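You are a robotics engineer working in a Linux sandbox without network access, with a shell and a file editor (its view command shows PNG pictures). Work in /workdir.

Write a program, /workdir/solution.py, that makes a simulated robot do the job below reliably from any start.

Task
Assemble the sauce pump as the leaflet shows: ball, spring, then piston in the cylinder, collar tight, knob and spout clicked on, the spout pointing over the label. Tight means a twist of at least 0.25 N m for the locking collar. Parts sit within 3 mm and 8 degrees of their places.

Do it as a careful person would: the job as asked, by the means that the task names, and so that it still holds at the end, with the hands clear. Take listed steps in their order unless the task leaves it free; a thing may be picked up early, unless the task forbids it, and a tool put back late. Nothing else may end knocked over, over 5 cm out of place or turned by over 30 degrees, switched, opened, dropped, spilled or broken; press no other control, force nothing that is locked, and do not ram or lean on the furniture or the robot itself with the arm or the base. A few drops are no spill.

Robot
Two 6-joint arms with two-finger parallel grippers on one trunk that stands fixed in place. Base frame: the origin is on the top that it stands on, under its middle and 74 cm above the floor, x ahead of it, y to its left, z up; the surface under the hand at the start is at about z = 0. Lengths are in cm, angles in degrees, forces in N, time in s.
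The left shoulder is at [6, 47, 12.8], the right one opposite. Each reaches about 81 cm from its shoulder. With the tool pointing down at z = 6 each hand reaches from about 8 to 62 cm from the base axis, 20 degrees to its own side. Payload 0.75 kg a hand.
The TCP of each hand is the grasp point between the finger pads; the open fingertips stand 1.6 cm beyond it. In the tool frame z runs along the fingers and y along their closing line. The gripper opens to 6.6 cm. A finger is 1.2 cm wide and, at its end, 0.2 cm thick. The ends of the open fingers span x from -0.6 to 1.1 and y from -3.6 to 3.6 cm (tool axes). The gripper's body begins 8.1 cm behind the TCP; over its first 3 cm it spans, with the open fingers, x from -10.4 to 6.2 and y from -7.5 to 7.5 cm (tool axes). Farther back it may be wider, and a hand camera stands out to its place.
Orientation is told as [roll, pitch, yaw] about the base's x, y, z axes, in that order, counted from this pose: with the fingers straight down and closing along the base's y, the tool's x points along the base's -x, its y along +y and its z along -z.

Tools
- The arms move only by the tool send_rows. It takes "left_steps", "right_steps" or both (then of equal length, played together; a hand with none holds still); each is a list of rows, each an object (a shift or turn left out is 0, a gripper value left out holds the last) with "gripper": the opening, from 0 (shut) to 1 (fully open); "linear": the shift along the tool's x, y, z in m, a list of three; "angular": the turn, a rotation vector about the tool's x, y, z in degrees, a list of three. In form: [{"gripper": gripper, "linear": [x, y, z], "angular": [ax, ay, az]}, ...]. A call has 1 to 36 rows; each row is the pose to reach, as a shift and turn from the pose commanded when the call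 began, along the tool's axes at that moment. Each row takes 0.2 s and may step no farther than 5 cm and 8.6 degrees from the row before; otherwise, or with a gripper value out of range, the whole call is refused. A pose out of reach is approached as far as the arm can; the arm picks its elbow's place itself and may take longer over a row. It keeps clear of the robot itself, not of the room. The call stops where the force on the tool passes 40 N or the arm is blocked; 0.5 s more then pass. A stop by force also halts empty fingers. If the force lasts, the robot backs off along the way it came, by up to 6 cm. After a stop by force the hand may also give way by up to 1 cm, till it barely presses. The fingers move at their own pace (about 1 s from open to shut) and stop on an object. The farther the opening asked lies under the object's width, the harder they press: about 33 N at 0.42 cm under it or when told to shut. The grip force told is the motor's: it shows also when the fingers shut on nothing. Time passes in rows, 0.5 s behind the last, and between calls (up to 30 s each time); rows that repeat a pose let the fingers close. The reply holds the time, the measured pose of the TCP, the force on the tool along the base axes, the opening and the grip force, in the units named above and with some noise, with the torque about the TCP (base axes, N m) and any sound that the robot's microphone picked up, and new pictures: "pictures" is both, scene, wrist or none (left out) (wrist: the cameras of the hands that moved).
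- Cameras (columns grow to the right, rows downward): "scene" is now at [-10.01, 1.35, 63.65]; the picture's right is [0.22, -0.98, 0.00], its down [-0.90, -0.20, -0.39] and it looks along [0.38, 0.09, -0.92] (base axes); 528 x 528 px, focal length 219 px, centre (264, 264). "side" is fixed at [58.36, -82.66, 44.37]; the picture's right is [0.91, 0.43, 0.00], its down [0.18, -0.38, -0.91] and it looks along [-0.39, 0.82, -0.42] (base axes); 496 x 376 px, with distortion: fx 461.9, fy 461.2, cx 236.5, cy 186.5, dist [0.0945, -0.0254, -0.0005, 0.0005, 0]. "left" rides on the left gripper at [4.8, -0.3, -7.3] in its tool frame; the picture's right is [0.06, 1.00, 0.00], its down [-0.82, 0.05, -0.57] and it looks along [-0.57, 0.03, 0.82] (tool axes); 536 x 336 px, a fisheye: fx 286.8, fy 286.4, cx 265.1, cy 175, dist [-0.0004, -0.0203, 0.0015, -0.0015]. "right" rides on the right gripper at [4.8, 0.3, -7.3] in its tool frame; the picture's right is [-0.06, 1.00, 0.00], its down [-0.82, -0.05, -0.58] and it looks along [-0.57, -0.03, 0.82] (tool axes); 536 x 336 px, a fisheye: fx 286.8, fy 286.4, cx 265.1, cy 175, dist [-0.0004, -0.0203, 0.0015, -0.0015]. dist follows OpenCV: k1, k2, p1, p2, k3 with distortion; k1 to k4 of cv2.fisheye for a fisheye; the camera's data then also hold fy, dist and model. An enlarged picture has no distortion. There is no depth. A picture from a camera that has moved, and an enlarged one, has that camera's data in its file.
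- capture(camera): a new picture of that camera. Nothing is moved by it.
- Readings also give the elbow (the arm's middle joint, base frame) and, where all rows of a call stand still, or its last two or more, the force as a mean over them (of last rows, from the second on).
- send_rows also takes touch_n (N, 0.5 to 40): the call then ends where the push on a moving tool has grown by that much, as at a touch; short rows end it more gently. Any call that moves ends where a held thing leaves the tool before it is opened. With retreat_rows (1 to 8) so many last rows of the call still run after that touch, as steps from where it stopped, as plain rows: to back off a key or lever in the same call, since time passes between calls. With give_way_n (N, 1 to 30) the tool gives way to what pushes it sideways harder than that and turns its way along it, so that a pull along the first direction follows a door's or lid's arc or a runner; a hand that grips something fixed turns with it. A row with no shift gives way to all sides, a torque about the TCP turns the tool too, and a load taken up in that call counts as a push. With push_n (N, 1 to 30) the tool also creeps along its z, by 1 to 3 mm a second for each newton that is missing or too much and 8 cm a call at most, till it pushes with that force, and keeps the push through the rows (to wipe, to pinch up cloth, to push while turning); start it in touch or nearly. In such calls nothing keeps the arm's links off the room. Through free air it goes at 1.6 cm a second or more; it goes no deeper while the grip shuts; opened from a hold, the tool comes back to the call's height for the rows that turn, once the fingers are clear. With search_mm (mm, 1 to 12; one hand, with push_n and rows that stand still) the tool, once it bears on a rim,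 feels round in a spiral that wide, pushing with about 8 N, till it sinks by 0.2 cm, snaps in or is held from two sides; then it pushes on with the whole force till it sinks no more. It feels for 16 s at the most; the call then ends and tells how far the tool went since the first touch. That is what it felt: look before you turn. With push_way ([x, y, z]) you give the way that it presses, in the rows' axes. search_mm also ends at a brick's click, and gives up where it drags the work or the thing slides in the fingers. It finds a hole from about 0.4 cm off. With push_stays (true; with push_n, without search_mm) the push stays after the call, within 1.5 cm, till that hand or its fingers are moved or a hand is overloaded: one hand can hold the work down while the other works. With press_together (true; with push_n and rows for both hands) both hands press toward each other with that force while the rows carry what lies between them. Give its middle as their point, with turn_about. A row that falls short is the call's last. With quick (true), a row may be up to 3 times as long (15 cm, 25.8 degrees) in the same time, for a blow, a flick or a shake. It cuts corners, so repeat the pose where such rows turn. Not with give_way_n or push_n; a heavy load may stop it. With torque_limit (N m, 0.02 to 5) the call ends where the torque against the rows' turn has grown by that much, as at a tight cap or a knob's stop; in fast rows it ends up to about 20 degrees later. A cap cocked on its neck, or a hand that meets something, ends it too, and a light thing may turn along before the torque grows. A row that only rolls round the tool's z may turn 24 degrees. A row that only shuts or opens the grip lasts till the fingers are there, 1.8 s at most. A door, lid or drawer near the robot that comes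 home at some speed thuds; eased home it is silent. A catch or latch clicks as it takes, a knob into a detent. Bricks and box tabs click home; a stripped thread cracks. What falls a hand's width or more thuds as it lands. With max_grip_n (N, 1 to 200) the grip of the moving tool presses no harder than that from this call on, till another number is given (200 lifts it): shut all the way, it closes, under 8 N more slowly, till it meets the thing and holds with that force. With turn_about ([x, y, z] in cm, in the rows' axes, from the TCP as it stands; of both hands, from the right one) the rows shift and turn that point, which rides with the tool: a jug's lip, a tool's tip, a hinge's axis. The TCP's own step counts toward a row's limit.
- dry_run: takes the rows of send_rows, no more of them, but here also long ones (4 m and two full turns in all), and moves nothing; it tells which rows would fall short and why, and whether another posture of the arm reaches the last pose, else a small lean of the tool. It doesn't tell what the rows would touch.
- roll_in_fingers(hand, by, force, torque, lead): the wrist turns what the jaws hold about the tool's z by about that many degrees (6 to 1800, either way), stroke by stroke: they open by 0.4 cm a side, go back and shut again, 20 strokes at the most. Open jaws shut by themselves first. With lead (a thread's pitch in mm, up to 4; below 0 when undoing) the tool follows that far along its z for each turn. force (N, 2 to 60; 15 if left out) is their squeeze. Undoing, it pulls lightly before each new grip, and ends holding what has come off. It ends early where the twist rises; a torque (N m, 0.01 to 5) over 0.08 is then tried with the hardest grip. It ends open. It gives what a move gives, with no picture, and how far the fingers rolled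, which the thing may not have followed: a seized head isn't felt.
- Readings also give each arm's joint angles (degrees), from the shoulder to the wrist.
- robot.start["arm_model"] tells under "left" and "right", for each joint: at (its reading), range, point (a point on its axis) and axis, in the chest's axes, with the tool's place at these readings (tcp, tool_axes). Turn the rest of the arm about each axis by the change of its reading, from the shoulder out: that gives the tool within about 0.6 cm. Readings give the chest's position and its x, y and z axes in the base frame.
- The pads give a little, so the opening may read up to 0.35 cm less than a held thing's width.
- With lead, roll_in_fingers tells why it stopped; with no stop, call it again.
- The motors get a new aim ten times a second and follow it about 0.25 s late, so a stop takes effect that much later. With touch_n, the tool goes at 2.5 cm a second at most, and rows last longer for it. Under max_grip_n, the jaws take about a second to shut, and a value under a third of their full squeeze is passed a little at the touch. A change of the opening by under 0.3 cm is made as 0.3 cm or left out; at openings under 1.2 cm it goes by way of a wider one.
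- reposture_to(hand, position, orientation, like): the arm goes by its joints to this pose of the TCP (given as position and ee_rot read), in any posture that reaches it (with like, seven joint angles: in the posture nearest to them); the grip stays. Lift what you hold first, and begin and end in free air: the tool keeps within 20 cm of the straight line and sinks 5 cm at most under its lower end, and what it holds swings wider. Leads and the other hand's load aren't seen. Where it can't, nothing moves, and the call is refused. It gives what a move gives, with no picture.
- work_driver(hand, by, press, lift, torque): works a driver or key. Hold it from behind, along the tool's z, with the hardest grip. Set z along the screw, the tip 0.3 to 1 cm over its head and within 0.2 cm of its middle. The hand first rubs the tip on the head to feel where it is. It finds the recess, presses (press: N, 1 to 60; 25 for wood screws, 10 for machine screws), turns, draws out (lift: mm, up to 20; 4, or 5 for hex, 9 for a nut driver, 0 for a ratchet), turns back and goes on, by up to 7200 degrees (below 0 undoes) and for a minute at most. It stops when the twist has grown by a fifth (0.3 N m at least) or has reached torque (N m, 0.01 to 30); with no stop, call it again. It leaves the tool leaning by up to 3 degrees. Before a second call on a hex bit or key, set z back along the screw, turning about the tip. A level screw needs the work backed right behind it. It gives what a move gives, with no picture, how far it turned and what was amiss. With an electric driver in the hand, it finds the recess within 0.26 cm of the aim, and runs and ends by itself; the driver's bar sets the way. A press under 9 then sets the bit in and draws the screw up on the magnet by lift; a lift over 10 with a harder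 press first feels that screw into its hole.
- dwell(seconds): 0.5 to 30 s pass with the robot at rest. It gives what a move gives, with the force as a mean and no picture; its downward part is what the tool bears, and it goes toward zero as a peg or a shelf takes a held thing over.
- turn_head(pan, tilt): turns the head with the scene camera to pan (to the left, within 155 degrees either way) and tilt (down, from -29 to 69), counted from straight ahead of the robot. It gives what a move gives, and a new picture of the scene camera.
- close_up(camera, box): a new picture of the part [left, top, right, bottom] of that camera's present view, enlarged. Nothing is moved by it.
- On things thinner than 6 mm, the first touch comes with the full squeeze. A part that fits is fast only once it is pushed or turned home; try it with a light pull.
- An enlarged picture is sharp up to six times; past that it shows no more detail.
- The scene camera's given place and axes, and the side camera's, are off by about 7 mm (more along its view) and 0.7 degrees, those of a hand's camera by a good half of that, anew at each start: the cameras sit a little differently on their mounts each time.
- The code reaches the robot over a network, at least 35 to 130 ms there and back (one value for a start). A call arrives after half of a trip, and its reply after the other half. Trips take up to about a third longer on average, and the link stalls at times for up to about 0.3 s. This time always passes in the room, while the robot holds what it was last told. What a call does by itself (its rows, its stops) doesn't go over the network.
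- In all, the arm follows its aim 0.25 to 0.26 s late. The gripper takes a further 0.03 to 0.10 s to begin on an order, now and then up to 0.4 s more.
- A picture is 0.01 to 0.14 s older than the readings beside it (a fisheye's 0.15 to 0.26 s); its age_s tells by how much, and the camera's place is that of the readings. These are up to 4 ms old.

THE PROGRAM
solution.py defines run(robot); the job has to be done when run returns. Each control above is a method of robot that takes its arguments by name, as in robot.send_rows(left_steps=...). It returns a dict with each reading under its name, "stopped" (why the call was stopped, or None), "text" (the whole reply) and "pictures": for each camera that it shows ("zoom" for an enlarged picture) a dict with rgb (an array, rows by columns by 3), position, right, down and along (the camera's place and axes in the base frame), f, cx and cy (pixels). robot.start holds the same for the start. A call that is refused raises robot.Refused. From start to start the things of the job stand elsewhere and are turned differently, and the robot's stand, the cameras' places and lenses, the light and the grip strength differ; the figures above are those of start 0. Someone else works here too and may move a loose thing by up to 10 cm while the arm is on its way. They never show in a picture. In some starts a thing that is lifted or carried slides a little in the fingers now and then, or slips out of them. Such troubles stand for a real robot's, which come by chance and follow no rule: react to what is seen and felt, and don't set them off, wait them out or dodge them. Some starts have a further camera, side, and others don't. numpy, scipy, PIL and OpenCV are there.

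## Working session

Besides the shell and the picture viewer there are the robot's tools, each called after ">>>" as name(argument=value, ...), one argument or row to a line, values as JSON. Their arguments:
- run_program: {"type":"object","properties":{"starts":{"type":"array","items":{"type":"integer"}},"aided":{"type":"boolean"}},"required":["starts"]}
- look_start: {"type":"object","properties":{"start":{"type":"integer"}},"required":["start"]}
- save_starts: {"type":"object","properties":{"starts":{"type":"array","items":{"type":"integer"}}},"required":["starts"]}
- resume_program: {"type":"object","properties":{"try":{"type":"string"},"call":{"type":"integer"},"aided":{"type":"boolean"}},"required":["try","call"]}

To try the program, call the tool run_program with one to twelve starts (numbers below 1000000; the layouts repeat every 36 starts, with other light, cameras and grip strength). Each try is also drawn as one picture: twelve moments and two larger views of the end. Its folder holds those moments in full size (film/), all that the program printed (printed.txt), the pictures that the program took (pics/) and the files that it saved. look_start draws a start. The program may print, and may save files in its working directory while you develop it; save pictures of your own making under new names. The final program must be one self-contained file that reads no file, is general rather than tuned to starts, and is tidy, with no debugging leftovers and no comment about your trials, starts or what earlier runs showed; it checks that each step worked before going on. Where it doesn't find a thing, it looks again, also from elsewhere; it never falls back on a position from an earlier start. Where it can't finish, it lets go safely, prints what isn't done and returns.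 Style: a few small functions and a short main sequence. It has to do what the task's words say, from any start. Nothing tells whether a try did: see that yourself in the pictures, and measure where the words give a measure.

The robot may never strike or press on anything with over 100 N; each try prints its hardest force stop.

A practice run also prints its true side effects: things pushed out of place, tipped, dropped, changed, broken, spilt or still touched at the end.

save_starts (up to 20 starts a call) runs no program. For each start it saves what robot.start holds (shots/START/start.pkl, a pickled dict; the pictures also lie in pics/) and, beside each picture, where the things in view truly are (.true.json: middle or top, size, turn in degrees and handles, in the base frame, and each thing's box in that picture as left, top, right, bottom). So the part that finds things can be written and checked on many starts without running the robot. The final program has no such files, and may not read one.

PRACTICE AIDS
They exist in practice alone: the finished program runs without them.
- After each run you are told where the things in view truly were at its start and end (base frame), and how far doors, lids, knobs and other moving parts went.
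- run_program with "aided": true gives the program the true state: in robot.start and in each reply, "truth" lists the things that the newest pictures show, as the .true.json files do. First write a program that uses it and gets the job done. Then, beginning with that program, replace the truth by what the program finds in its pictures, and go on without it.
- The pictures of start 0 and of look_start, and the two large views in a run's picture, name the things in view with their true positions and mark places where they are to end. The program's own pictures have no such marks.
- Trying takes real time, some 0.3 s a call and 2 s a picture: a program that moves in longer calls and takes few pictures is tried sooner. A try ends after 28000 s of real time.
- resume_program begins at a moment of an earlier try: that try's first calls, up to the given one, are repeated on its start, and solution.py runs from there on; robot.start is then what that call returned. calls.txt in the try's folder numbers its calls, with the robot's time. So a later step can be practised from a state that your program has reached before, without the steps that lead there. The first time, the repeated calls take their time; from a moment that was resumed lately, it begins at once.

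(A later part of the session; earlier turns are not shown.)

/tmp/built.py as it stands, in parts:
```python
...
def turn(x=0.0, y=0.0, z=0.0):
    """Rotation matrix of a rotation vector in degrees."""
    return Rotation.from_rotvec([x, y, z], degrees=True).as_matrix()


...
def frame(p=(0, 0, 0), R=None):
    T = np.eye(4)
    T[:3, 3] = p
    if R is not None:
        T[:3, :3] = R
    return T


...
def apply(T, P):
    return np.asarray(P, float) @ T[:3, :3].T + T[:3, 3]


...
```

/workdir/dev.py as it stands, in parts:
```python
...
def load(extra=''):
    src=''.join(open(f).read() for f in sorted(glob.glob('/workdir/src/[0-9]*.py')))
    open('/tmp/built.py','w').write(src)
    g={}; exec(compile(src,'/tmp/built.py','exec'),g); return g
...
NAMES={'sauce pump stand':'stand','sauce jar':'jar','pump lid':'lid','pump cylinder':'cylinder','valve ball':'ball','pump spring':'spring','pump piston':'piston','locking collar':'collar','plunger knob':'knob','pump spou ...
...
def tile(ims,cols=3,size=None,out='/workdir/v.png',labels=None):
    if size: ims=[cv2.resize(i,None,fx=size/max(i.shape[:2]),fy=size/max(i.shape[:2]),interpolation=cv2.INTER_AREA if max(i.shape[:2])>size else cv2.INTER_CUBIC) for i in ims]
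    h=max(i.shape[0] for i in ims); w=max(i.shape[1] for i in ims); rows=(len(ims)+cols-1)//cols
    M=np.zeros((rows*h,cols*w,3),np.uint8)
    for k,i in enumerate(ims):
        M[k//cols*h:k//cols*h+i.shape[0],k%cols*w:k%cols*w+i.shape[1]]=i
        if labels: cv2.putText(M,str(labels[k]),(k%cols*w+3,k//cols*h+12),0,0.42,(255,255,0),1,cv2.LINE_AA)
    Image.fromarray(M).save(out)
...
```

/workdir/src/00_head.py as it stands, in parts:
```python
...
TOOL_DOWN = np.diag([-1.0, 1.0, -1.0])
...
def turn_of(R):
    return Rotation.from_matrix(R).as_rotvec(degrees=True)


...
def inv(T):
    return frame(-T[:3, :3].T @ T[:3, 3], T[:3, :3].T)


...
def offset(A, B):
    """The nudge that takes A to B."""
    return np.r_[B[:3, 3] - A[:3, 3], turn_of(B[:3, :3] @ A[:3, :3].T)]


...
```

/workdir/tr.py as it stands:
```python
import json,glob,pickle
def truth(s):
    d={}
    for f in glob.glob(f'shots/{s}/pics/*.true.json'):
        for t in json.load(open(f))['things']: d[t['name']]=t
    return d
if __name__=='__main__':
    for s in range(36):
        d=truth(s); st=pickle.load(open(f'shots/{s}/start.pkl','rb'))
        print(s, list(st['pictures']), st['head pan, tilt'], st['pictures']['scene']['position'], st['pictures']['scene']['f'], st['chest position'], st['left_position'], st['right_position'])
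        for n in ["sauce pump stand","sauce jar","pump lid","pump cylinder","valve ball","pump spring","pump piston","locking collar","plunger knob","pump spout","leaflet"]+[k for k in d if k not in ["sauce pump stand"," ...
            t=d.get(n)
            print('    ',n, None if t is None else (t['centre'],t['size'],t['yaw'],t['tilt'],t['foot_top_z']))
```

View /workdir/start0/pics/000_scene.png

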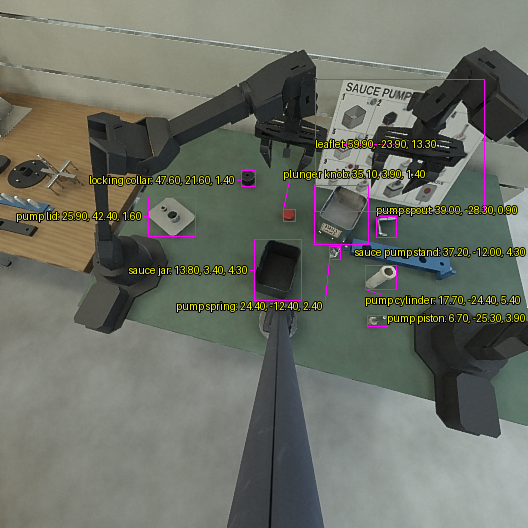

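View /workdir/start0/pics/000_side.png

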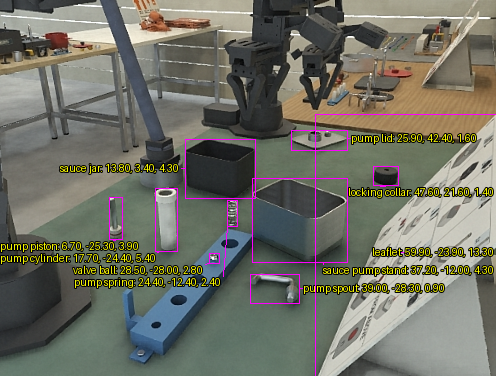

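```bash
cd /workdir; cat g8.py; cat g7.py | head -80; cat exp/e4.py; python3 - <<'E'
import pickle
st=pickle.load(open('shots/0/start.pkl','rb'))
print(st.keys())
print(st['arm_model'])
for k,p in st['pictures'].items(): print(k,{a:b for a,b in p.items() if a!='rgb'})
import json
print(json.load(open('shots/0/pics/000_scene.true.json')) if 0 else '')
E
ls shots/0/pics; cat shots/0/pics/*scene*.true.json | head -c 3000
```

```text
from dev import *
O=pickle.load(open('kinfit.pkl','rb'))
def joints(m,q):
    T=np.eye(4); out=[]
    for a,p,q0,qq in zip(m['axis'],m['point'],m['at'],q):
        a=np.array(a); p=np.array(p)+[0,0,12.8]
        if not a.any(): continue
        out.append((apply(T,p),T[:3,:3]@a)); T=T@frame(p,turn(*(unit(a)*(qq-q0))))@frame(-p)
    return out
def feats(m,q,Tr,use):
    js=joints(m,q); p=Tr[:3,3]; cols=[]; nm=[]
    col=lambda c,a:np.r_[np.radians(np.cross(a,p-c)),a]
    for i,(c,a) in enumerate(js): cols.append(col(c,a)); nm.append(f'q{i}')
    if 'g' in use:
        masses=[(js[2][0],1.0),((js[2][0]+js[4][0])/2,0.8),(js[4][0],0.4),((js[4][0]+p)/2,0.8)]
        for i,first in ((1,0),(2,1),(3,3),(4,3)):
            c,a=js[i]; tau=sum(w*np.cross(x-c,-UP)@a for x,w in masses[first:])/(50 if i<3 else 8); cols.append(col(c,a)*tau); nm.append(f'g{i}')
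    for k in range(3):
        if 'b' in use: cols.append(np.eye(6)[k]); nm.append(f'b{k}')
        if 't' in use: cols.append(np.r_[Tr[:3,k],0,0,0]); nm.append(f't{k}')
        if 'r' in use: cols.append(np.r_[0,0,0,Tr[:3,k]]); nm.append(f'r{k}')
        if 'w' in use: cols.append(np.eye(6)[3+k]); nm.append(f'w{k}')
    return np.array(cols).T,nm
for use in ('t','tg','tb','tbg','tbgr'):
  for st in (3,7):
    for h in ('left','right'):
        R=[o for o in O[(st,h)] if o[1]>0.42]; A=[];y=[]
        for n,ma,seen,Tr,Tt,q in R: F,nm=feats(O[st][h],q,Tr,use); A.append(F); y.append(offset(Tr,Tt))
        A=np.array(A); y=np.array(y); W=np.array([10,10,10,2.5,2.5,2.5]); w=np.ones(len(y))
        for _ in range(8):
            Aw=(A*W[:,None]*w[:,None,None]).reshape(-1,A.shape[2]); x=np.linalg.solve(Aw.T@Aw+np.eye(len(nm))/9,Aw.T@(y*W*w[:,None]).ravel()); r=y-A@x; w=1/np.sqrt(1+np.mean((r*W)**2,1)/2)
        print(use,st,h,len(R),'mad',np.median(np.abs(r),0),' '.join(f'{n}={v:.1f}' for n,v in zip(nm,x)))
from geofit import *
# mean finger position in the read tool frame
O=[]
for st in range(0,36,2):
    s=pickle.load(open(f'shots/{st}/start.pkl','rb'))
    for h in ('left','right'):
        T=frame(s[h+'_position'],rotm(s[h+'_ee_rot'])); p=s['pictures'][h]; C=inv(T)@camT(p)
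        m=Body('m',[],C.copy(),spread(0.4,0.05)); v=View(p,m,np.eye(4)); b=Body('f',[finger(k,s[h+'_width']) for k in (1,-1)],np.eye(4),step=0.15)
        slide(v,[b],m,radius=0.8); fit([v],[b],reach=0.3); O.append(np.r_[offset(C,m.T)[:3],b.match])
O=np.array(O); print('cam offset median',np.median(O,0),'sd',O.std(0),'min match',O[:,3].min())
def rack(x0=-9.9,x1=18.9,w=2.5,h1=-5.5,h2=5.6,h3=11.1,h4=16.7,r1=1.45,r2=1.1,r3=1.1,r4=0.6,H=2.5):
    c=[[x,y,z] for z in (2.5,2.5-H) for x,y in ((x0,-w),(x1,-w),(x1,w),(x0,w))]
    return [Block(c,[(0,1),(1,2),(2,3),(3,0),(4,5),(6,7),(5,6),(7,4)])]+[Lathe([(r,2.5),(r+0.05,2.5),(r+0.05,2.45)],at=(h,0),rims=[0]) for h,r in ((h1,r1),(h2,r2),(h3,r3),(h4,r4))]
from tr import truth
out={}
mounts=pickle.load(open('mounts.pkl','rb'))
for st in (3,7):
    tr={NAMES[k]:v for k,v in truth(st).items() if k in NAMES}; it=[]
    K=pickle.load(open(f'runs/008_start{st}/kin.pkl','rb'))
    for d in K['D']:
        if d['tag']=='fingers': continue
        n=d['tag'][5:]; n=NAMES.get(n,n); h=d['hand']
        T=frame([*tr[n]['centre'][:2],0],turn(z=tr[n]['yaw'])) if n!='rack' else frame([*tr['ball']['centre'][:2],0],turn(z=-90))
        Tr=frame(d['read'][h+'_position'],rotm(d['read'][h+'_ee_rot']))
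        hand=Body('h',[finger(k,6.6) for k in (1,-1)],Tr.copy(),spread(1.0,4)); v=View(d['pic'],hand,frame([0.2,0,0])@mounts[f'{st}{h}'])
        b=Body(n,MODELS[n],T)
        slide(v,[b],hand,[hand],radius=4,rolls=range(-9,10,3)); fit([v],[b],[hand],reach=0.9)
        out.setdefault((st,h),[]).append((n,b.match,b.seen,Tr,hand.T,d['read'][h+'_joint angles']))
        if b.match>0.4: print(st,h,n,round(b.match,2),offset(Tr,hand.T),np.array(d['read'][h+'_joint angles']).round())  if st==3 else 0
        if n=='rack' and b.match>0.45: it.append((v,b))
    for v,b in it: v.mount.solids=[]
    refine(rack,dict(x0=-9.9,w=2.5,h1=-5.5,h2=5.6,h3=11.1,h4=16.7,r1=1.45,r2=1.1,r3=1.1,r4=0.6,H=2.5),it,3)
    out[st]=K['start']['arm_model']
pickle.dump(out,open('kinfit.pkl','wb'))
def run(robot):
    b=Bot(robot)
    T={t['name']:t for t in robot.start['truth']}
    D=[]
    def rec(tag,r,h=None):
        D.append(dict(tag=tag,pic=r['pictures']['zoom'],hand=h,read={k:v for k,v in b.last.items() if k not in('pictures','text','arm_model')}))
    b.move('right',[30,-47,24],rotm([0,0,0])); b.move('left',[30,47,24],rotm([0,0,0]))
    for h in ('left','right'):
        for g in (0.25,0.6,1):
            b.grip(h,g); b.grip(h,g)
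            rec('fingers',robot.close_up(camera=h,box=[118,30,418,330]),h)
    rng=np.random.default_rng(1)
    def look(h,name,yaw,tilt,roll,dist,rad=9):
        c=np.array(T[name]['centre']) if name!='rack' else np.array(T['valve ball']['centre'])+[0,-5,0]
        sh=np.array([6,47 if h=='left' else -47]); az=np.degrees(np.arctan2(*(c[:2]-sh)[::-1]))
        R=rv([0,0,az])@rv([0,-tilt,0])@rv([roll,0,0])@rv([0,0,yaw])@R0
        al=R@np.array([-0.34,0,0.94])
        p=c-al*dist-R@np.array([4.8,0,-7.3]); p[2]=max(p[2],17)
        b.move(h,p,R); r=b.move(h,p,R); b.show(h,name); print('   want',p.round(1),rpy_of(R).round(1))
        rec('hand '+name,robot.close_up(camera=h,box=[128,0,408,280]),h)
    for h,names in (('left',['pump lid','sauce jar','sauce pump stand']),('right',['rack','sauce pump stand','sauce jar'])):
        for n in names:
            near=n in('pump lid','rack')
            for k in range(7):
                look(h,n,rng.uniform(-90,90) if near else rng.uniform(-50,50),rng.uniform(-15,15) if near else rng.uniform(10,35),rng.uniform(-15,15),rng.uniform(26,32))
        b.move(h,[30,47 if h=='left' else -47,26],rotm([0,0,0]))
    pickle.dump(dict(D=D,start={k:v for k,v in robot.start.items()}),open('kin.pkl','wb'))
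dict_keys(['stopped', 'text', 'clock', 'left_position', 'left_ee_rot', 'left_ft_force', 'left_ft_torque', 'left_width', 'left_gripper_force', 'left_joint angles', 'left_elbow', 'right_position', 'right_ee_rot', 'right_ft_force', 'right_ft_torque', 'right_width', 'right_gripper_force', 'right_joint angles', 'right_elbow', 'chest position', 'chest axes', 'head pan, tilt', 'pictures', 'arm_model'])
{'left': {'at': [54.16, 29.29, 0.0, 49.01, 0.03, 102.47, 54.08], 'range': [[-175.0, 175.0], [-104.0, 70.0], [0.0, 0.0], [2.0, 178.0], [-175.0, 175.0], [-105.0, 126.0], [-175.0, 175.0]], 'point': [[6.0, 47.0, -4.8], [6.0, 47.0, 0.0], [6.0, 47.0, 0.0], [17.63, 30.89, 23.25], [29.1, 15.01, 27.31], [34.84, 7.08, 29.34], [34.75, 7.19, 18.86]], 'axis': [[0.0, 0.0, -1.0], [0.8107, 0.5855, 0.0], [0.0, 0.0, 0.0], [0.8107, 0.5855, 0.0], [-0.5734, 0.7938, -0.2027], [0.8107, 0.5854, -0.0006], [0.0084, -0.0107, 0.9999]], 'slides': [False, False, False, False, False, False, False], 'tcp': [34.68, 7.29, 9.36], 'tool_axes': [[-1.0, 0.0007, 0.0076], [0.0008, 0.9999, 0.0106], [-0.0076, 0.0107, -0.9999]]}, 'right': {'at': [50.15, 7.57, 0.0, 75.24, -0.01, 97.89, 49.98], 'range': [[-175.0, 175.0], [-104.0, 70.0], [0.0, 0.0], [2.0, 178.0], [-175.0, 175.0], [-105.0, 126.0], [-175.0, 175.0]], 'point': [[6.0, -47.0, -4.8], [6.0, -47.0, 0.0], [6.0, -47.0, 0.0], [12.31, -39.44, 28.96], [25.03, -24.2, 31.46], [31.38, -16.58, 32.72], [31.3, -16.68, 22.24]], 'axis': [[0.0, 0.0, 1.0], [-0.7678, 0.6407, 0.0], [0.0, 0.0, 0.0], [-0.7678, 0.6407, 0.0], [0.6357, 0.7617, 0.1252], [-0.7677, 0.6408, -0.0001], [-0.0076, -0.0093, -0.9999]], 'slides': [False, False, False, False, False, False, False], 'tcp': [31.24, -16.77, 12.74], 'tool_axes': [[-1.0, -0.0022, 0.0069], [-0.0022, 1.0, -0.0093], [-0.0068, -0.0093, -0.9999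]]}}
scene {'position': array([-10.01,   1.35,  63.65]), 'right': array([ 0.2206, -0.9754,  0.    ]), 'down': array([-0.8974, -0.2029, -0.3918]), 'along': array([ 0.3822,  0.0864, -0.92  ]), 'f': 218.8, 'cx': 264.0, 'cy': 264.0, 'age_s': 0.047}
right {'position': array([ 26.55, -16.34,  32.9 ]), 'right': array([ 0.0561,  0.9984, -0.008 ]), 'down': array([ 0.8207, -0.0416,  0.5698]), 'along': array([ 0.5685, -0.0385, -0.8217]), 'f': 286.8, 'cx': 265.1, 'cy': 175.0, 'fy': 286.4, 'dist': array([-0.0004, -0.0203,  0.0015, -0.0015]), 'model': 'fisheye', 'age_s': 0.202}
left {'position': array([29.92,  6.86, 29.53]), 'right': array([-0.0605,  0.9981,  0.0125]), 'down': array([0.821 , 0.0427, 0.5694]), 'along': array([ 0.5678,  0.0447, -0.822 ]), 'f': 286.8, 'cx': 265.1, 'cy': 175.0, 'fy': 286.4, 'dist': array([-0.0004, -0.0203,  0.0015, -0.0015]), 'model': 'fisheye', 'age_s': 0.207}
side {'position': array([ 58.36, -82.66,  44.37]), 'right': array([0.905 , 0.4254, 0.    ]), 'down': array([ 0.1776, -0.3779, -0.9087]), 'along': array([-0.3865,  0.8224, -0.4175]), 'f': 461.9, 'cx': 236.5, 'cy': 186.5, 'fy': 461.2, 'dist': array([ 0.0945, -0.0254, -0.0005,  0.0005,  0.    ]), 'model': 'radial', 'age_s': 0.044}

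000_left.json
000_left.png
000_left.true.json
000_right.json
000_right.png
000_right.true.json
000_scene.json
000_scene.png
000_scene.true.json
000_side.json
000_side.png
000_side.true.json
{"time_s": 0.0, "things": [{"name": "sauce pump stand", "centre": [37.2, -12.0, 4.3], "size": [10.8, 14.4, 8.5], "yaw": -108.0, "tilt": 0, "foot_top_z": [0.0, 8.5], "box": [314, 185, 368, 244]}, {"name": "sauce jar", "centre": [13.8, 3.4, 4.3], "size": [10.0, 13.6, 8.6], "yaw": -94.0, "tilt": 0, "foot_top_z": [0.0, 8.6], "box": [254, 239, 301, 300]}, {"name": "pump lid", "centre": [25.9, 42.4, 1.6], "size": [10.4, 14.0, 3.1], "yaw": 153.0, "tilt": 0, "foot_top_z": [0.0, 3.1], "box": [148, 197, 195, 236]}, {"name": "pump cylinder", "centre": [17.7, -24.4, 5.4], "size": [3.6, 3.6, 10.8], "yaw": 126.0, "tilt": 0, "foot_top_z": [0.0, 10.8], "box": [365, 265, 396, 289]}, {"name": "valve ball", "centre": [28.5, -28.0, 2.8], "size": [1.6, 1.6, 1.6], "yaw": -90.0, "tilt": 0, "foot_top_z": [2.0, 3.6]}, {"name": "pump spring", "centre": [24.4, -12.4, 2.4], "size": [2.1, 2.1, 4.8], "yaw": 117.0, "tilt": 0, "foot_top_z": [0.0, 4.8], "box": [329, 246, 340, 259]}, {"name": "pump piston", "centre": [6.7, -25.3, 3.9], "size": [2.1, 2.1, 7.8], "yaw": -130.0, "tilt": 0, "foot_top_z": [0.0, 7.8], "box": [367, 315, 387, 326]}, {"name": "locking collar", "centre": [47.6, 21.6, 1.4], "size": [5.0, 5.0, 2.8], "yaw": -48.0, "tilt": 0, "foot_top_z": [0.0, 2.8], "box": [241, 170, 255, 186]}, {"name": "plunger knob", "centre": [35.1, 3.9, 1.4], "size": [4.0, 4.0, 2.7], "yaw": -126.0, "tilt": 0, "foot_top_z": [0.0, 2.7], "box": [283, 209, 295, 221]}, {"name": "pump spout", "centre": [39.0, -28.3, 0.9], "size": [1.9, 7.7, 6.5], "yaw": 104.0, "tilt": 97, "foot_top_z": [-0.5, 2.2], "box": [376, 216, 396, 237]}, {"name":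 "leaflet", "centre": [59.9, -23.9, 13.3], "size": [42.0, 19.3, 26.5], "yaw": -92.0, "tilt": 0, "foot_top_z": [0.0, 26.5], "box": [315, 79, 484, 211]}]}
```

```bash
cd /workdir; cat > plotlay.py <<'E'
from dev import *
from tr import truth
k=2.6
def px(p): return (int(round((62-p[1])*k)),int(round((66-p[0])*k)))
ims=[]
col=dict(stand=(255,255,255),jar=(130,130,130),lid=(255,255,0),cylinder=(0,255,255),ball=(255,255,255),spring=(0,255,0),piston=(255,150,0),collar=(160,100,255),knob=(255,0,0),spout=(255,0,255),leaflet=(120,120,60))
for s in range(36):
    t={NAMES[n]:v for n,v in truth(s).items() if n in NAMES}
    im=np.zeros((int(72*k),int(124*k),3),np.uint8); im[0]=80; im[:,0]=80
    for sy in (47,-47):
        cv2.circle(im,px((6,sy)),int(53*k),(60,60,60),1); cv2.circle(im,px((6,sy)),int(9*k),(60,60,60),-1)
        cv2.line(im,px((6,sy)),px((6+60*np.cos(np.radians(75)),sy-np.sign(sy)*60*np.sin(np.radians(75)))),(60,60,60),1)
    for n,v in t.items():
        T=frame([*v['centre'][:2],0],turn(z=v['yaw'])); a,b=v['size'][0]/2,v['size'][1]/2
        if n in('stand','jar','lid','leaflet'):
            cv2.polylines(im,[np.array([px(p) for p in apply(T,[[a,b,0],[-a,b,0],[-a,-b,0],[a,-b,0]])])],True,col[n],1)
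            if n in('stand','lid'): cv2.circle(im,px(apply(T,[0,-b,0])),2,col[n],-1)
        elif n=='spout': cv2.polylines(im,[np.array([px(p) for p in apply(T,[[3.2,3.3,0],[-2.7,3.3,0],[-2.7,-3.2,0],[-1,-3.2,0]])])],False,col[n],2)
        else: cv2.circle(im,px(v['centre']),max(2,int(a*k)),col[n],-1)
        if n=='ball': cv2.polylines(im,[np.array([px(p) for p in apply(frame([*v['centre'][:2],0],turn(z=-90)),[[-9.9,2.5,0],[18.9,2.5,0],[18.9,-2.5,0],[-9.9,-2.5,0]])])],True,(60,120,255),1)
    ims.append(im)
tile(ims,5,labels=list(range(36)))
E
python3 plotlay.py
```

```text
(no output)
```

View /workdir/v.png

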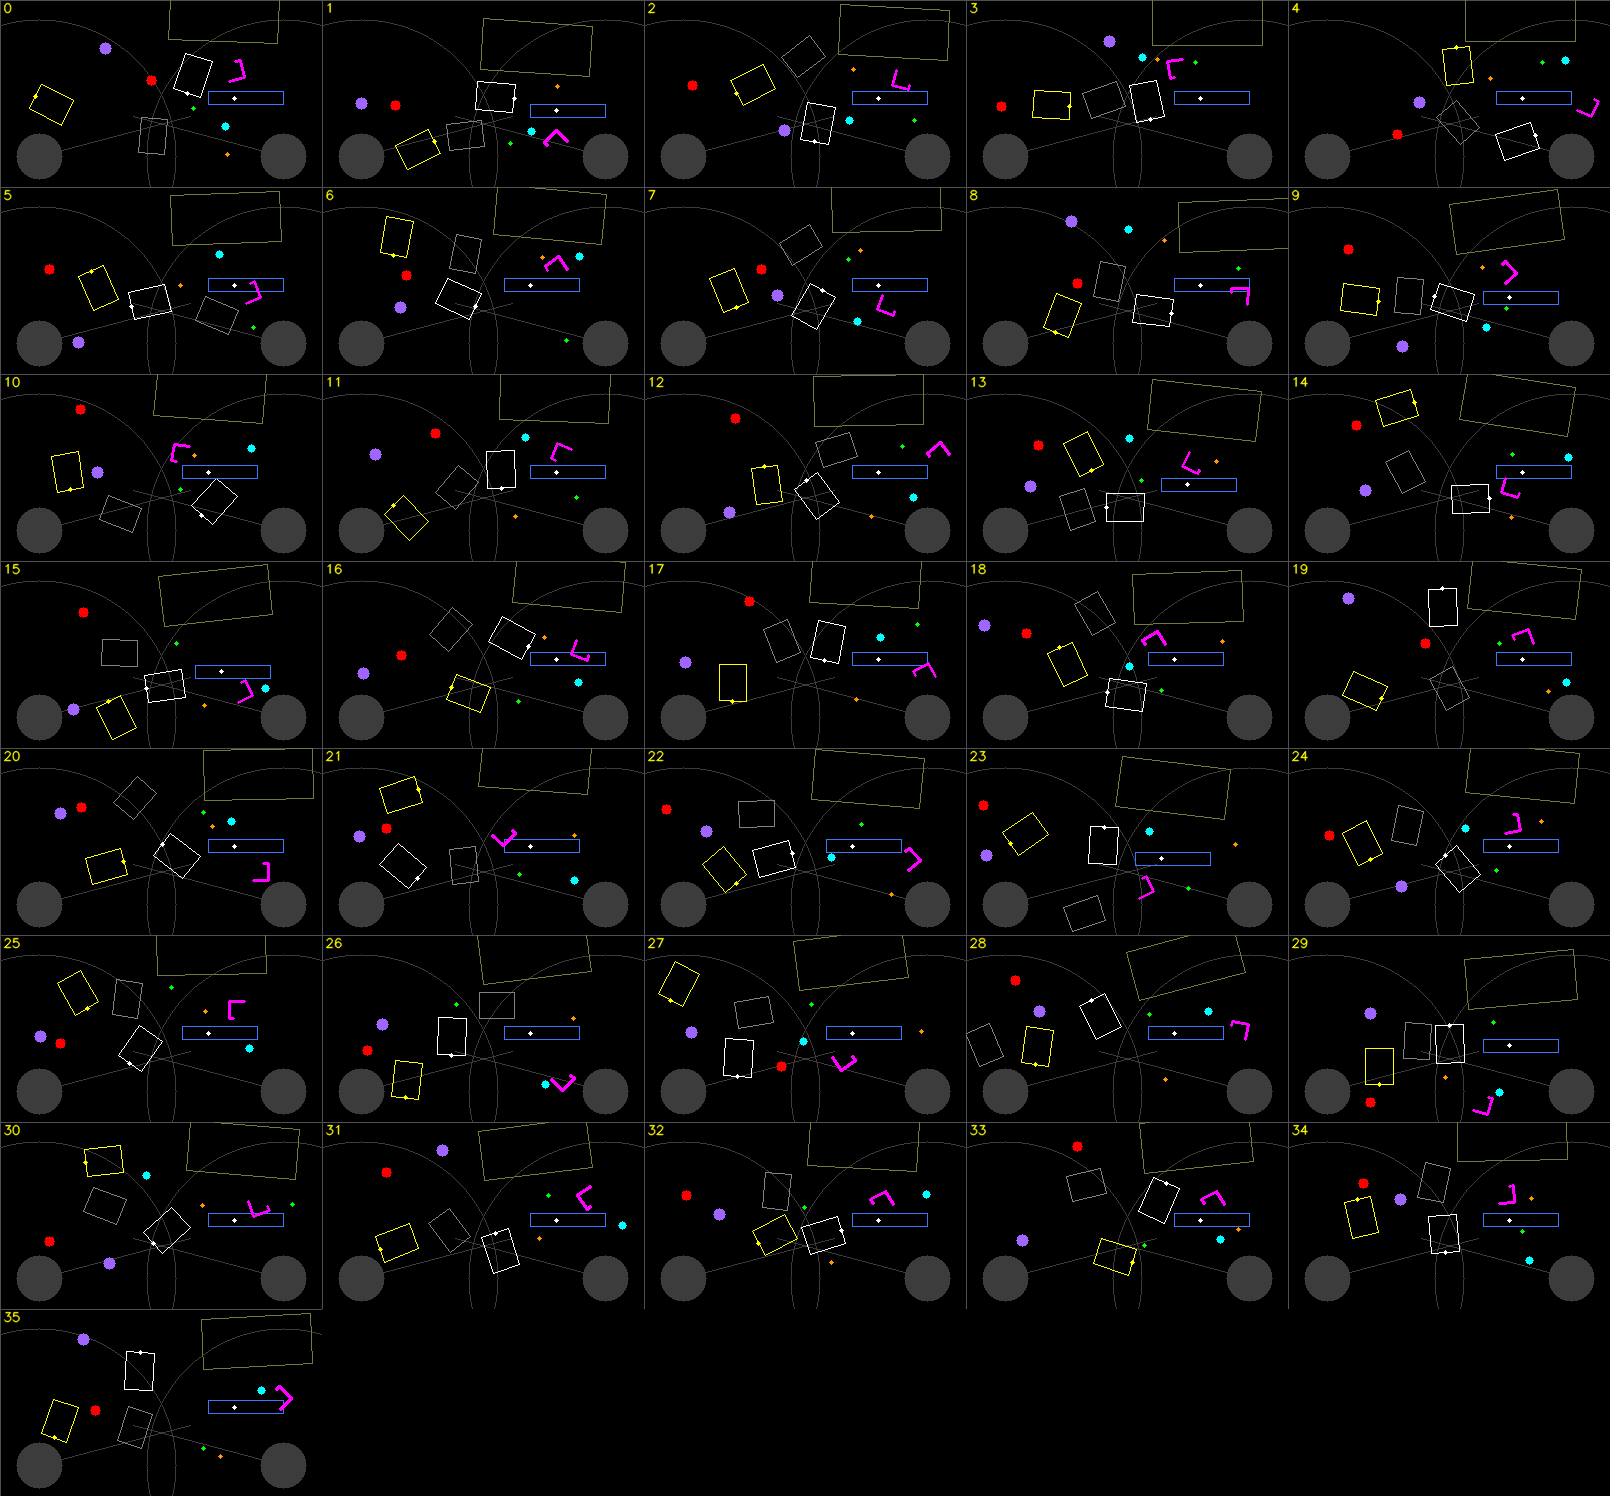

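```bash
cd /workdir; cat > exp/kin.py <<'E'

def about(axis, degrees):
    return Rotation.from_rotvec(np.multiply.outer(degrees, np.eye(3)[axis]), degrees=True).as_matrix()
def ik(S,T,L=(30.58,30.0,20.0)):
    w=T[:3,3]-L[2]*T[:3,2]-S; d=np.linalg.norm(w)
    az=np.degrees(np.arctan2(w[1],w[0])); bend=np.degrees(np.arccos((d*d-L[0]**2-L[1]**2)/(2*L[0]*L[1])))
    lift=np.degrees(np.arccos(w[2]/d)-np.arccos((d*d+L[0]**2-L[1]**2)/(2*L[0]*d)))
    R=(about(2,az)@about(1,lift+bend)).T@T[:3,:3]
    return np.r_[az,lift,bend,Rotation.from_matrix(R).as_euler('ZYZ',degrees=True)]
def rotm(rpy): return Rotation.from_euler('xyz',rpy,degrees=True).as_matrix()@TOOL_DOWN
np.set_printoptions(precision=2,suppress=True,linewidth=170)
def run(robot):
    import pickle
    h='right'; S=np.array([6,-47,12.81]); st={'r':robot.start}
    read=lambda:frame(st['r'][h+'_position'],rotm(st['r'][h+'_ee_rot']))
    st['c']=read(); L=[]
    def send(T,n=None,show=True,hold=0,**kw):
        D=inv(st['c'])@T; a=turn_of(D[:3,:3]); d=D[:3,3]
        n=n or int(max(1,np.ceil(np.linalg.norm(d)/3),np.ceil(np.linalg.norm(a)/6)))
        q0=ik(S,st['c'])
        st['r']=robot.send_rows(**{h+'_steps':[{'linear':list(d/100*min(1,(i+1)/n)),'angular':list(a*min(1,(i+1)/n))} for i in range(n+hold)]},**kw); st['c']=T
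        L.append((T,read(),st['r'][h+'_joint angles'],st['r'][h+'_ft_force']))
        if show: print('dq',ik(S,T)-q0,'lag',ik(S,T)-ik(S,read()),'off',offset(T,read())[:3],st['r'][h+'_ft_force'],st['r']['clock'])
    print(ik(S,read()),st['r'][h+'_joint angles'])
    A=frame([35,-12,26],rotm([0,0,40])); send(A); print(st['r']['text']); print(st['r'].keys())
    for d in ([0,0,-1],[0,0,-1],[0,0,-1],[0,0,1],[0,0,1],[0,0,1],[1,0,0],[1,0,0],[-1,0,0],[-1,0,0]): send(frame(d)@st['c'])
    print('small')
    for d in [[0,0.1,0]]*8+[[0,-0.1,0]]*8+[[0,0,0]]*2: send(frame(d)@st['c'])
    print('far')
    for p,r in (([30,-30,26],[0,0,0]),([45,-15,26],[0,-20,30]),([25,-5,26],[0,0,90]),([20,-30,22],[0,10,-30]),([35,-12,26],[0,0,40])): send(frame(p,rotm(r)))
    pickle.dump(L,open('lag.pkl','wb'))
E
cat src/00_head.py exp/kin.py > solution.py
```

```text
(no output)
```

>>> run_program(
  starts=[7],
  aided=true,
)

```text
start 7: the program ran to its end; ended at 39 s after 34 calls; force stops 0; side effects: none; picture: runs/010_start7/film.png
truly, at the start (base frame, cm): sauce pump stand middle [20.3, -3.0, 4.3], turned 60.0 degrees; sauce jar middle [43.8, 1.8, 4.3], turned -148.0 degrees; pump lid middle [26.3, 29.4, 1.6], turned -68.0 degrees; pump cylinder middle [14.6, -20.0, 5.4], turned 53.0 degrees; valve ball middle [28.5, -28.0, 2.8], turned -90.0 degrees; pump spring middle [38.3, -16.6, 2.4], turned -155.0 degrees; pump piston middle [41.8, -21.2, 3.9], turned 18.0 degrees; locking collar middle [24.3, 11.0, 1.4], turned -166.0 degrees; plunger knob middle [34.3, 17.0, 1.4], turned -161.0 degrees; pump spout middle [20.5, -31.6, 0.9], turned -20.0 degrees; leaflet middle [58.8, -31.1, 13.3], turned -89.0 degrees
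truly, at the end (base frame, cm): sauce pump stand middle [20.3, -3.0, 4.3], turned 60.0 degrees; sauce jar middle [43.8, 1.8, 4.3], turned -148.0 degrees; pump lid middle [26.3, 29.4, 1.6], turned -68.0 degrees; pump cylinder middle [14.6, -20.0, 5.4], turned 53.0 degrees; valve ball middle [28.5, -28.0, 2.8], turned -90.0 degrees; pump spring middle [38.3, -16.6, 2.4], turned -155.0 degrees; pump piston middle [41.8, -21.2, 3.9], turned 18.0 degrees; locking collar middle [24.3, 11.0, 1.4], turned -166.0 degrees; plunger knob middle [34.3, 17.0, 1.4], turned -161.0 degrees; pump spout middle [20.5, -31.6, 0.9], turned -20.0 degrees; leaflet middle [58.8, -31.1, 13.3], turned -89.0 degrees
6.2, -7.8, -8.9] 12.8
dq [ 0.08  0.21 -0.33  0.    0.12  0.08] lag [-0.07 -0.72 -0.24  0.21 -0.09  0.08] off [ 0.06  0.05 -0.7 ] [-6.9, -8.0, -11.2] 13.6
dq [ 0.08  0.21 -0.33  0.    0.12  0.08] lag [-0.01 -0.46 -0.6   0.23  0.1   0.15] off [ 0.06 -0.04 -0.67] [-6.3, -9.0, -9.5] 14.4
dq [ 0.08  0.21 -0.34 -0.    0.12  0.08] lag [ 0.01 -0.27 -0.44  0.29  0.05  0.18] off [ 0.07 -0.08 -0.44] [-8.4, -11.3, -10.3] 15.1
dq [ 0.08  0.21 -0.34  0.    0.13  0.08] lag [ 0.09 -0.19 -0.24  0.21 -0.12  0.25] off [ 0.08 -0.13 -0.27] [-9.0, -12.7, -8.6] 15.9
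dq [-0.08 -0.21  0.34 -0.   -0.13 -0.08] lag [-0.09 -0.22 -0.17  0.23 -0.06  0.07] off [ 0.   -0.01 -0.26] [-2.6, -4.9, -2.8] 16.7
dq [-0.08 -0.21  0.34  0.   -0.12 -0.08] lag [-0.17 -0.45  0.21  0.23 -0.2  -0.01] off [ 0.    0.1  -0.26] [2.5, 2.1, 2.1] 17.4
dq [-0.08 -0.21  0.33 -0.   -0.12 -0.08] lag [-0.24 -0.64  0.47  0.23 -0.29 -0.09] off [ 0.    0.19 -0.27] [6.8, 9.3, 8.5] 18.2
dq [-0.08 -0.21  0.33 -0.   -0.12 -0.08] lag [-0.35 -0.93  0.92  0.31 -0.55 -0.17] off [ 0.    0.28 -0.28] [7.5, 10.6, 8.1] 19.0
dq [-0.08 -0.21  0.33  0.   -0.12 -0.08] lag [-0.35 -1.03  0.74  0.27 -0.47 -0.18] off [ 0.    0.3  -0.45] [9.2, 12.5, 9.6] 19.8
dq [-0.08 -0.21  0.33  0.   -0.12 -0.08] lag [-0.35 -1.33  1.    0.23 -0.64 -0.19] off [ 0.03  0.36 -0.55] [11.6, 13.9, 9.8] 20.5
dq [-0.08 -0.21  0.32  0.   -0.12 -0.08] lag [-0.39 -1.57  0.92  0.28 -0.62 -0.21] off [ 0.05  0.4  -0.79] [12.4, 16.3, 10.0] 21.3
dq [-0.08 -0.2   0.32 -0.   -0.12 -0.08] lag [-0.35 -1.65  0.62  0.24 -0.44 -0.19] off [ 0.07  0.4  -1.  ] [14.0, 16.9, 8.6] 22.2
dq [0. 0. 0. 0. 0. 0.] lag [-0.35 -1.63  0.59  0.24 -0.43 -0.18] off [ 0.07  0.39 -1.  ] [13.0, 17.4, 8.2] 22.9
dq [0. 0. 0. 0. 0. 0.] lag [-0.34 -1.61  0.56  0.24 -0.41 -0.17] off [ 0.07  0.38 -1.  ] [11.4, 15.4, 7.9] 23.7
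far
dq [-15.04 -33.26  42.46   0.    -9.2   24.96] lag [ 0.12 -0.92  0.1  -0.07  0.01  0.32] off [ 0.22  0.11 -0.42] [9.6, 8.0, 6.2] 25.9
dq [  5.52  28.36 -32.68  -3.75 -15.34 -24.45] lag [ 0.19  0.97 -1.34 -0.02 -0.13 -0.22] off [-0.35 -0.51 -0.02] [-12.0, -11.0, -7.2] 28.0
dq [ 24.83   6.64 -12.54   3.75  25.55 -35.2 ] lag [-0.07  0.54 -0.4   0.71  0.06 -0.38] off [ 0.09 -0.25  0.23] [-7.6, -17.8, -12.4] 30.8
dq [-23.75 -47.6   64.44   9.5  -13.72  96.24] lag [-0.27 -0.7   0.5   0.34  0.15  0.37] off [ 0.25  0.21 -0.04] [7.1, 8.8, 5.9] 35.6
dq [  8.45  45.86 -61.69  -9.5   12.71 -61.54] lag [-0.03  0.74 -0.63  0.04  0.08 -0.52] off [-0.19 -0.21  0.27] [-12.4, -14.0, -10.2] 38.5
```

```bash
cd /workdir; cat runs/010_start7/printed.txt | head -30; cat runs/010_start7/calls.txt | head -5
```

```text
[40.53 18.17 70.96 -0.05 91.43 40.43] [40.5, 7.0, 0.0, 82.2, 0.0, 91.5, 40.4]
dq [  9.83  14.19 -27.53   0.05  12.77 -30.07] lag [ 0.03  0.69 -0.78  0.22  0.15 -0.21] off [-0.1  -0.28  0.15] [-12.3, -14.8, -10.3] 2.0
clock: 2.0
left_position: [32.45, 14.17, 22.27]
left_ee_rot: [0.5, 0.5, -0.1]
left_ft_force: [-1.4, 1.4, -2.3]
left_ft_torque: [-0.1, -0.19, 0.04]
left_width: 6.6
left_gripper_force: 0.0
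left_joint angles: [51.1, 12.8, 0.0, 74.4, 0.1, 93.6, 51.0]
left_elbow: [13.81, 37.32, 40.69]
right_position: [34.9, -12.28, 26.15]
right_ee_rot: [-0.2, -0.1, 39.7]
right_ft_force: [-12.3, -14.8, -10.3]
right_ft_torque: [0.16, -0.18, 0.01]
right_width: 6.6
right_gripper_force: 0.1
right_joint angles: [50.3, 20.4, 0.0, 55.5, -0.3, 104.0, 10.5]
right_elbow: [16.2, -34.59, 38.8]
right joints allow a turn about the tool's z of: [160.0, -180.0]
chest position: [0.0, -0.0, 12.79]
chest axes: [[1.0, 0.0, 0.0], [0.0, 1.0, 0.0], [0.0, 0.0, 1.0]]
head pan, tilt: [3.3, 65.6]
dict_keys(['stopped', 'text', 'clock', 'left_position', 'left_ee_rot', 'left_ft_force', 'left_ft_torque', 'left_width', 'left_gripper_force', 'left_joint angles', 'left_elbow', 'right_position', 'right_ee_rot', 'right_ft_force', 'right_ft_torque', 'right_width', 'right_gripper_force', 'right_joint angles', 'right_elbow', "right joints allow a turn about the tool's z of", 'chest position', 'chest axes', 'head pan, tilt', 'truth', 'pictures'])
dq [ 0.   -0.6   2.89  0.   -2.29  0.  ] lag [-0.01 -0.04  0.88  0.26 -0.58 -0.15] off [ 0.07 -0.04  0.42] [5.3, 5.1, 6.1] 2.7
dq [ 0.   -0.48  2.68 -0.   -2.2  -0.  ] lag [-0.03 -0.46  0.79  0.26 -0.58 -0.08] off [0.11 0.03 0.04] [6.6, 8.4, 6.7] 3.5
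dq [ 0.   -0.37  2.49  0.   -2.13 -0.  ] lag [-0.08 -0.8   0.87  0.32 -0.54 -0.14] off [ 0.16  0.12 -0.18] [7.4, 10.4, 7.7] 4.3
dq [ 0.    0.37 -2.49 -0.    2.13  0.  ] lag [-0.07 -0.41 -0.84  0.31  0.18 -0.11] off [-0.01 -0.1  -0.76] [-5.7, -7.4, -7.6] 5.0
dq [ 0.    0.48 -2.68  0.    2.2   0.  ] lag [-0.09 -0.01 -0.57  0.31  0.02 -0.13] off [-0.06 -0.12 -0.3 ] [-8.4, -10.7, -8.4] 5.8
dq [ 0.    0.6  -2.89 -0.    2.29 -0.  ] lag [-0.02  0.47 -0.54  0.22  0.13 -0.06] off [-0.07 -0.18  0.1 ] [-12.3, -15.4, -11.3] 6.6
1 2.0 s send_rows
2 2.7 s send_rows
3 3.5 s send_rows
4 4.3 s send_rows
5 5.0 s send_rows
```

```bash
cd /workdir; python3 - <<'E'
s=open('exp/kin.py').read()
a=s.index("    print(ik(S,read()),st")
s=s[:a]+'''    def fk(q,L=(30.58,30.0,20.0)):
        R1=about(2,q[0])@about(1,q[1]); R2=R1@about(1,q[2]); R=R2@Rotation.from_euler('ZYZ',q[3:],degrees=True).as_matrix()
        return frame(S+L[0]*R1[:,2]+L[1]*R2[:,2]+L[2]*R[:,2],R)
    A=frame([33,-12,22],rotm([0,0,40])); send(A); q=ik(S,A); O=[]
    for j,step,n in ((0,0.1,12),(1,0.2,18),(2,0.2,16),(3,0.1,14),(4,0.1,14),(5,0.1,8)):
        for sg in (1,-1):
            for k in range(n):
                q=q+sg*step*np.eye(6)[j]; send(fk(q),show=False); O.append((j,q,ik(S,read())))
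    pickle.dump(O,open('lag.pkl','wb'))
'''
open('exp/kin2.py','w').write(s)
E
cat src/00_head.py exp/kin2.py > solution.py; python3 -c "import matplotlib; print(matplotlib.__version__)"
```

```text
Traceback (most recent call last):
  File "<string>", line 1, in <module>
    import matplotlib; print(matplotlib.__version__)
    ^^^^^^^^^^^^^^^^^
ModuleNotFoundError: No module named 'matplotlib'
```

>>> run_program(
  starts=[7,3],
)

```text
start 7: the program ran to its end; ended at 129 s after 165 calls; force stops 0; side effects: none; picture: runs/011_start7/film.png
truly, at the start (base frame, cm): sauce pump stand middle [20.3, -3.0, 4.3], turned 60.0 degrees; sauce jar middle [43.8, 1.8, 4.3], turned -148.0 degrees; pump lid middle [26.3, 29.4, 1.6], turned -68.0 degrees; pump cylinder middle [14.6, -20.0, 5.4], turned 53.0 degrees; valve ball middle [28.5, -28.0, 2.8], turned -90.0 degrees; pump spring middle [38.3, -16.6, 2.4], turned -155.0 degrees; pump piston middle [41.8, -21.2, 3.9], turned 18.0 degrees; locking collar middle [24.3, 11.0, 1.4], turned -166.0 degrees; plunger knob middle [34.3, 17.0, 1.4], turned -161.0 degrees; pump spout middle [20.5, -31.6, 0.9], turned -20.0 degrees; leaflet middle [58.8, -31.1, 13.3], turned -89.0 degrees
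truly, at the end (base frame, cm): sauce pump stand middle [20.3, -3.0, 4.3], turned 60.0 degrees; sauce jar middle [43.8, 1.8, 4.3], turned -148.0 degrees; pump lid middle [26.3, 29.4, 1.6], turned -68.0 degrees; pump cylinder middle [14.6, -20.0, 5.4], turned 53.0 degrees; valve ball middle [28.5, -28.0, 2.8], turned -90.0 degrees; pump spring middle [38.3, -16.6, 2.4], turned -155.0 degrees; pump piston middle [41.8, -21.2, 3.9], turned 18.0 degrees; locking collar middle [24.3, 11.0, 1.4], turned -166.0 degrees; plunger knob middle [34.3, 17.0, 1.4], turned -161.0 degrees; pump spout middle [20.5, -31.6, 0.9], turned -20.0 degrees; leaflet middle [58.8, -31.1, 13.3], turned -89.0 degrees
dq [ 11.82   9.67 -12.91   0.05   2.68 -28.07] lag [ 0.01  0.59 -0.44  0.29 -0.21 -0.47] off [-0.1  -0.31  0.22] [-10.4, -13.5, -7.6] 2.0

start 3: the program ran to its end; ended at 126 s after 165 calls; force stops 0; side effects: none; picture: runs/011_start3/film.png
truly, at the start (base frame, cm): sauce pump stand middle [27.3, -7.3, 4.3], turned -79.0 degrees; sauce jar middle [27.7, 9.1, 4.3], turned 20.0 degrees; pump lid middle [25.7, 29.2, 1.6], turned -3.0 degrees; pump cylinder middle [43.9, -5.5, 5.4], turned -112.0 degrees; valve ball middle [28.5, -28.0, 2.8], turned -90.0 degrees; pump spring middle [42.0, -26.2, 2.4], turned -15.0 degrees; pump piston middle [43.2, -11.3, 3.9], turned 168.0 degrees; locking collar middle [50.1, 7.0, 1.4], turned 6.0 degrees; plunger knob middle [25.3, 48.7, 1.4], turned 87.0 degrees; pump spout middle [39.6, -18.5, 0.9], turned -80.0 degrees; leaflet middle [58.3, -30.7, 13.3], turned -90.0 degrees
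truly, at the end (base frame, cm): sauce pump stand middle [27.3, -7.3, 4.3], turned -79.0 degrees; sauce jar middle [27.7, 9.1, 4.3], turned 20.0 degrees; pump lid middle [25.7, 29.2, 1.6], turned -3.0 degrees; pump cylinder middle [43.9, -5.5, 5.4], turned -112.0 degrees; valve ball middle [28.5, -28.0, 2.8], turned -90.0 degrees; pump spring middle [42.0, -26.2, 2.4], turned -15.0 degrees; pump piston middle [43.2, -11.3, 3.9], turned 168.0 degrees; locking collar middle [50.1, 7.0, 1.4], turned 6.0 degrees; plunger knob middle [25.3, 48.7, 1.4], turned 87.0 degrees; pump spout middle [39.6, -18.5, 0.9], turned -80.0 degrees; leaflet middle [58.3, -30.7, 13.3], turned -90.0 degrees
dq [ -2.15 -14.46  23.16   0.    -9.56 -42.05] lag [-0.13 -1.64  1.14  0.05 -0.63 -0.43] off [ 0.17  0.36 -0.68] [11.2, 15.3, 6.0] 2.0
```

```bash
cd /workdir; cat > p1.py <<'E'
from dev import *
ims=[]
for s in (7,3):
    O=pickle.load(open(f'runs/011_start{s}/lag.pkl','rb'))
    C=np.array([o[1] for o in O]); M=np.array([o[2] for o in O])
    for j in range(6):
        im=np.zeros((200,820,3),np.uint8); m=(C[:,j].max()+C[:,j].min())/2; k=30 if j in(1,2) else 60
        for a in np.arange(-3,3.1,0.5): cv2.line(im,(0,int(100-a*k)),(820,int(100-a*k)),(40,40,40))
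        for X,c in ((C,(255,255,0)),(M,(0,255,255))):
            cv2.polylines(im,[np.c_[np.arange(len(X))*5,100-(X[:,j]-m)*k].astype(np.int32)],False,c,1,cv2.LINE_AA)
        ims.append(im)
tile([ims[i+6*k] for i in range(6) for k in (0,1)],2,labels=[f'j{i} s{k}' for i in range(6) for k in (7,3)])
E
python3 p1.py
```

```text
(no output)
```

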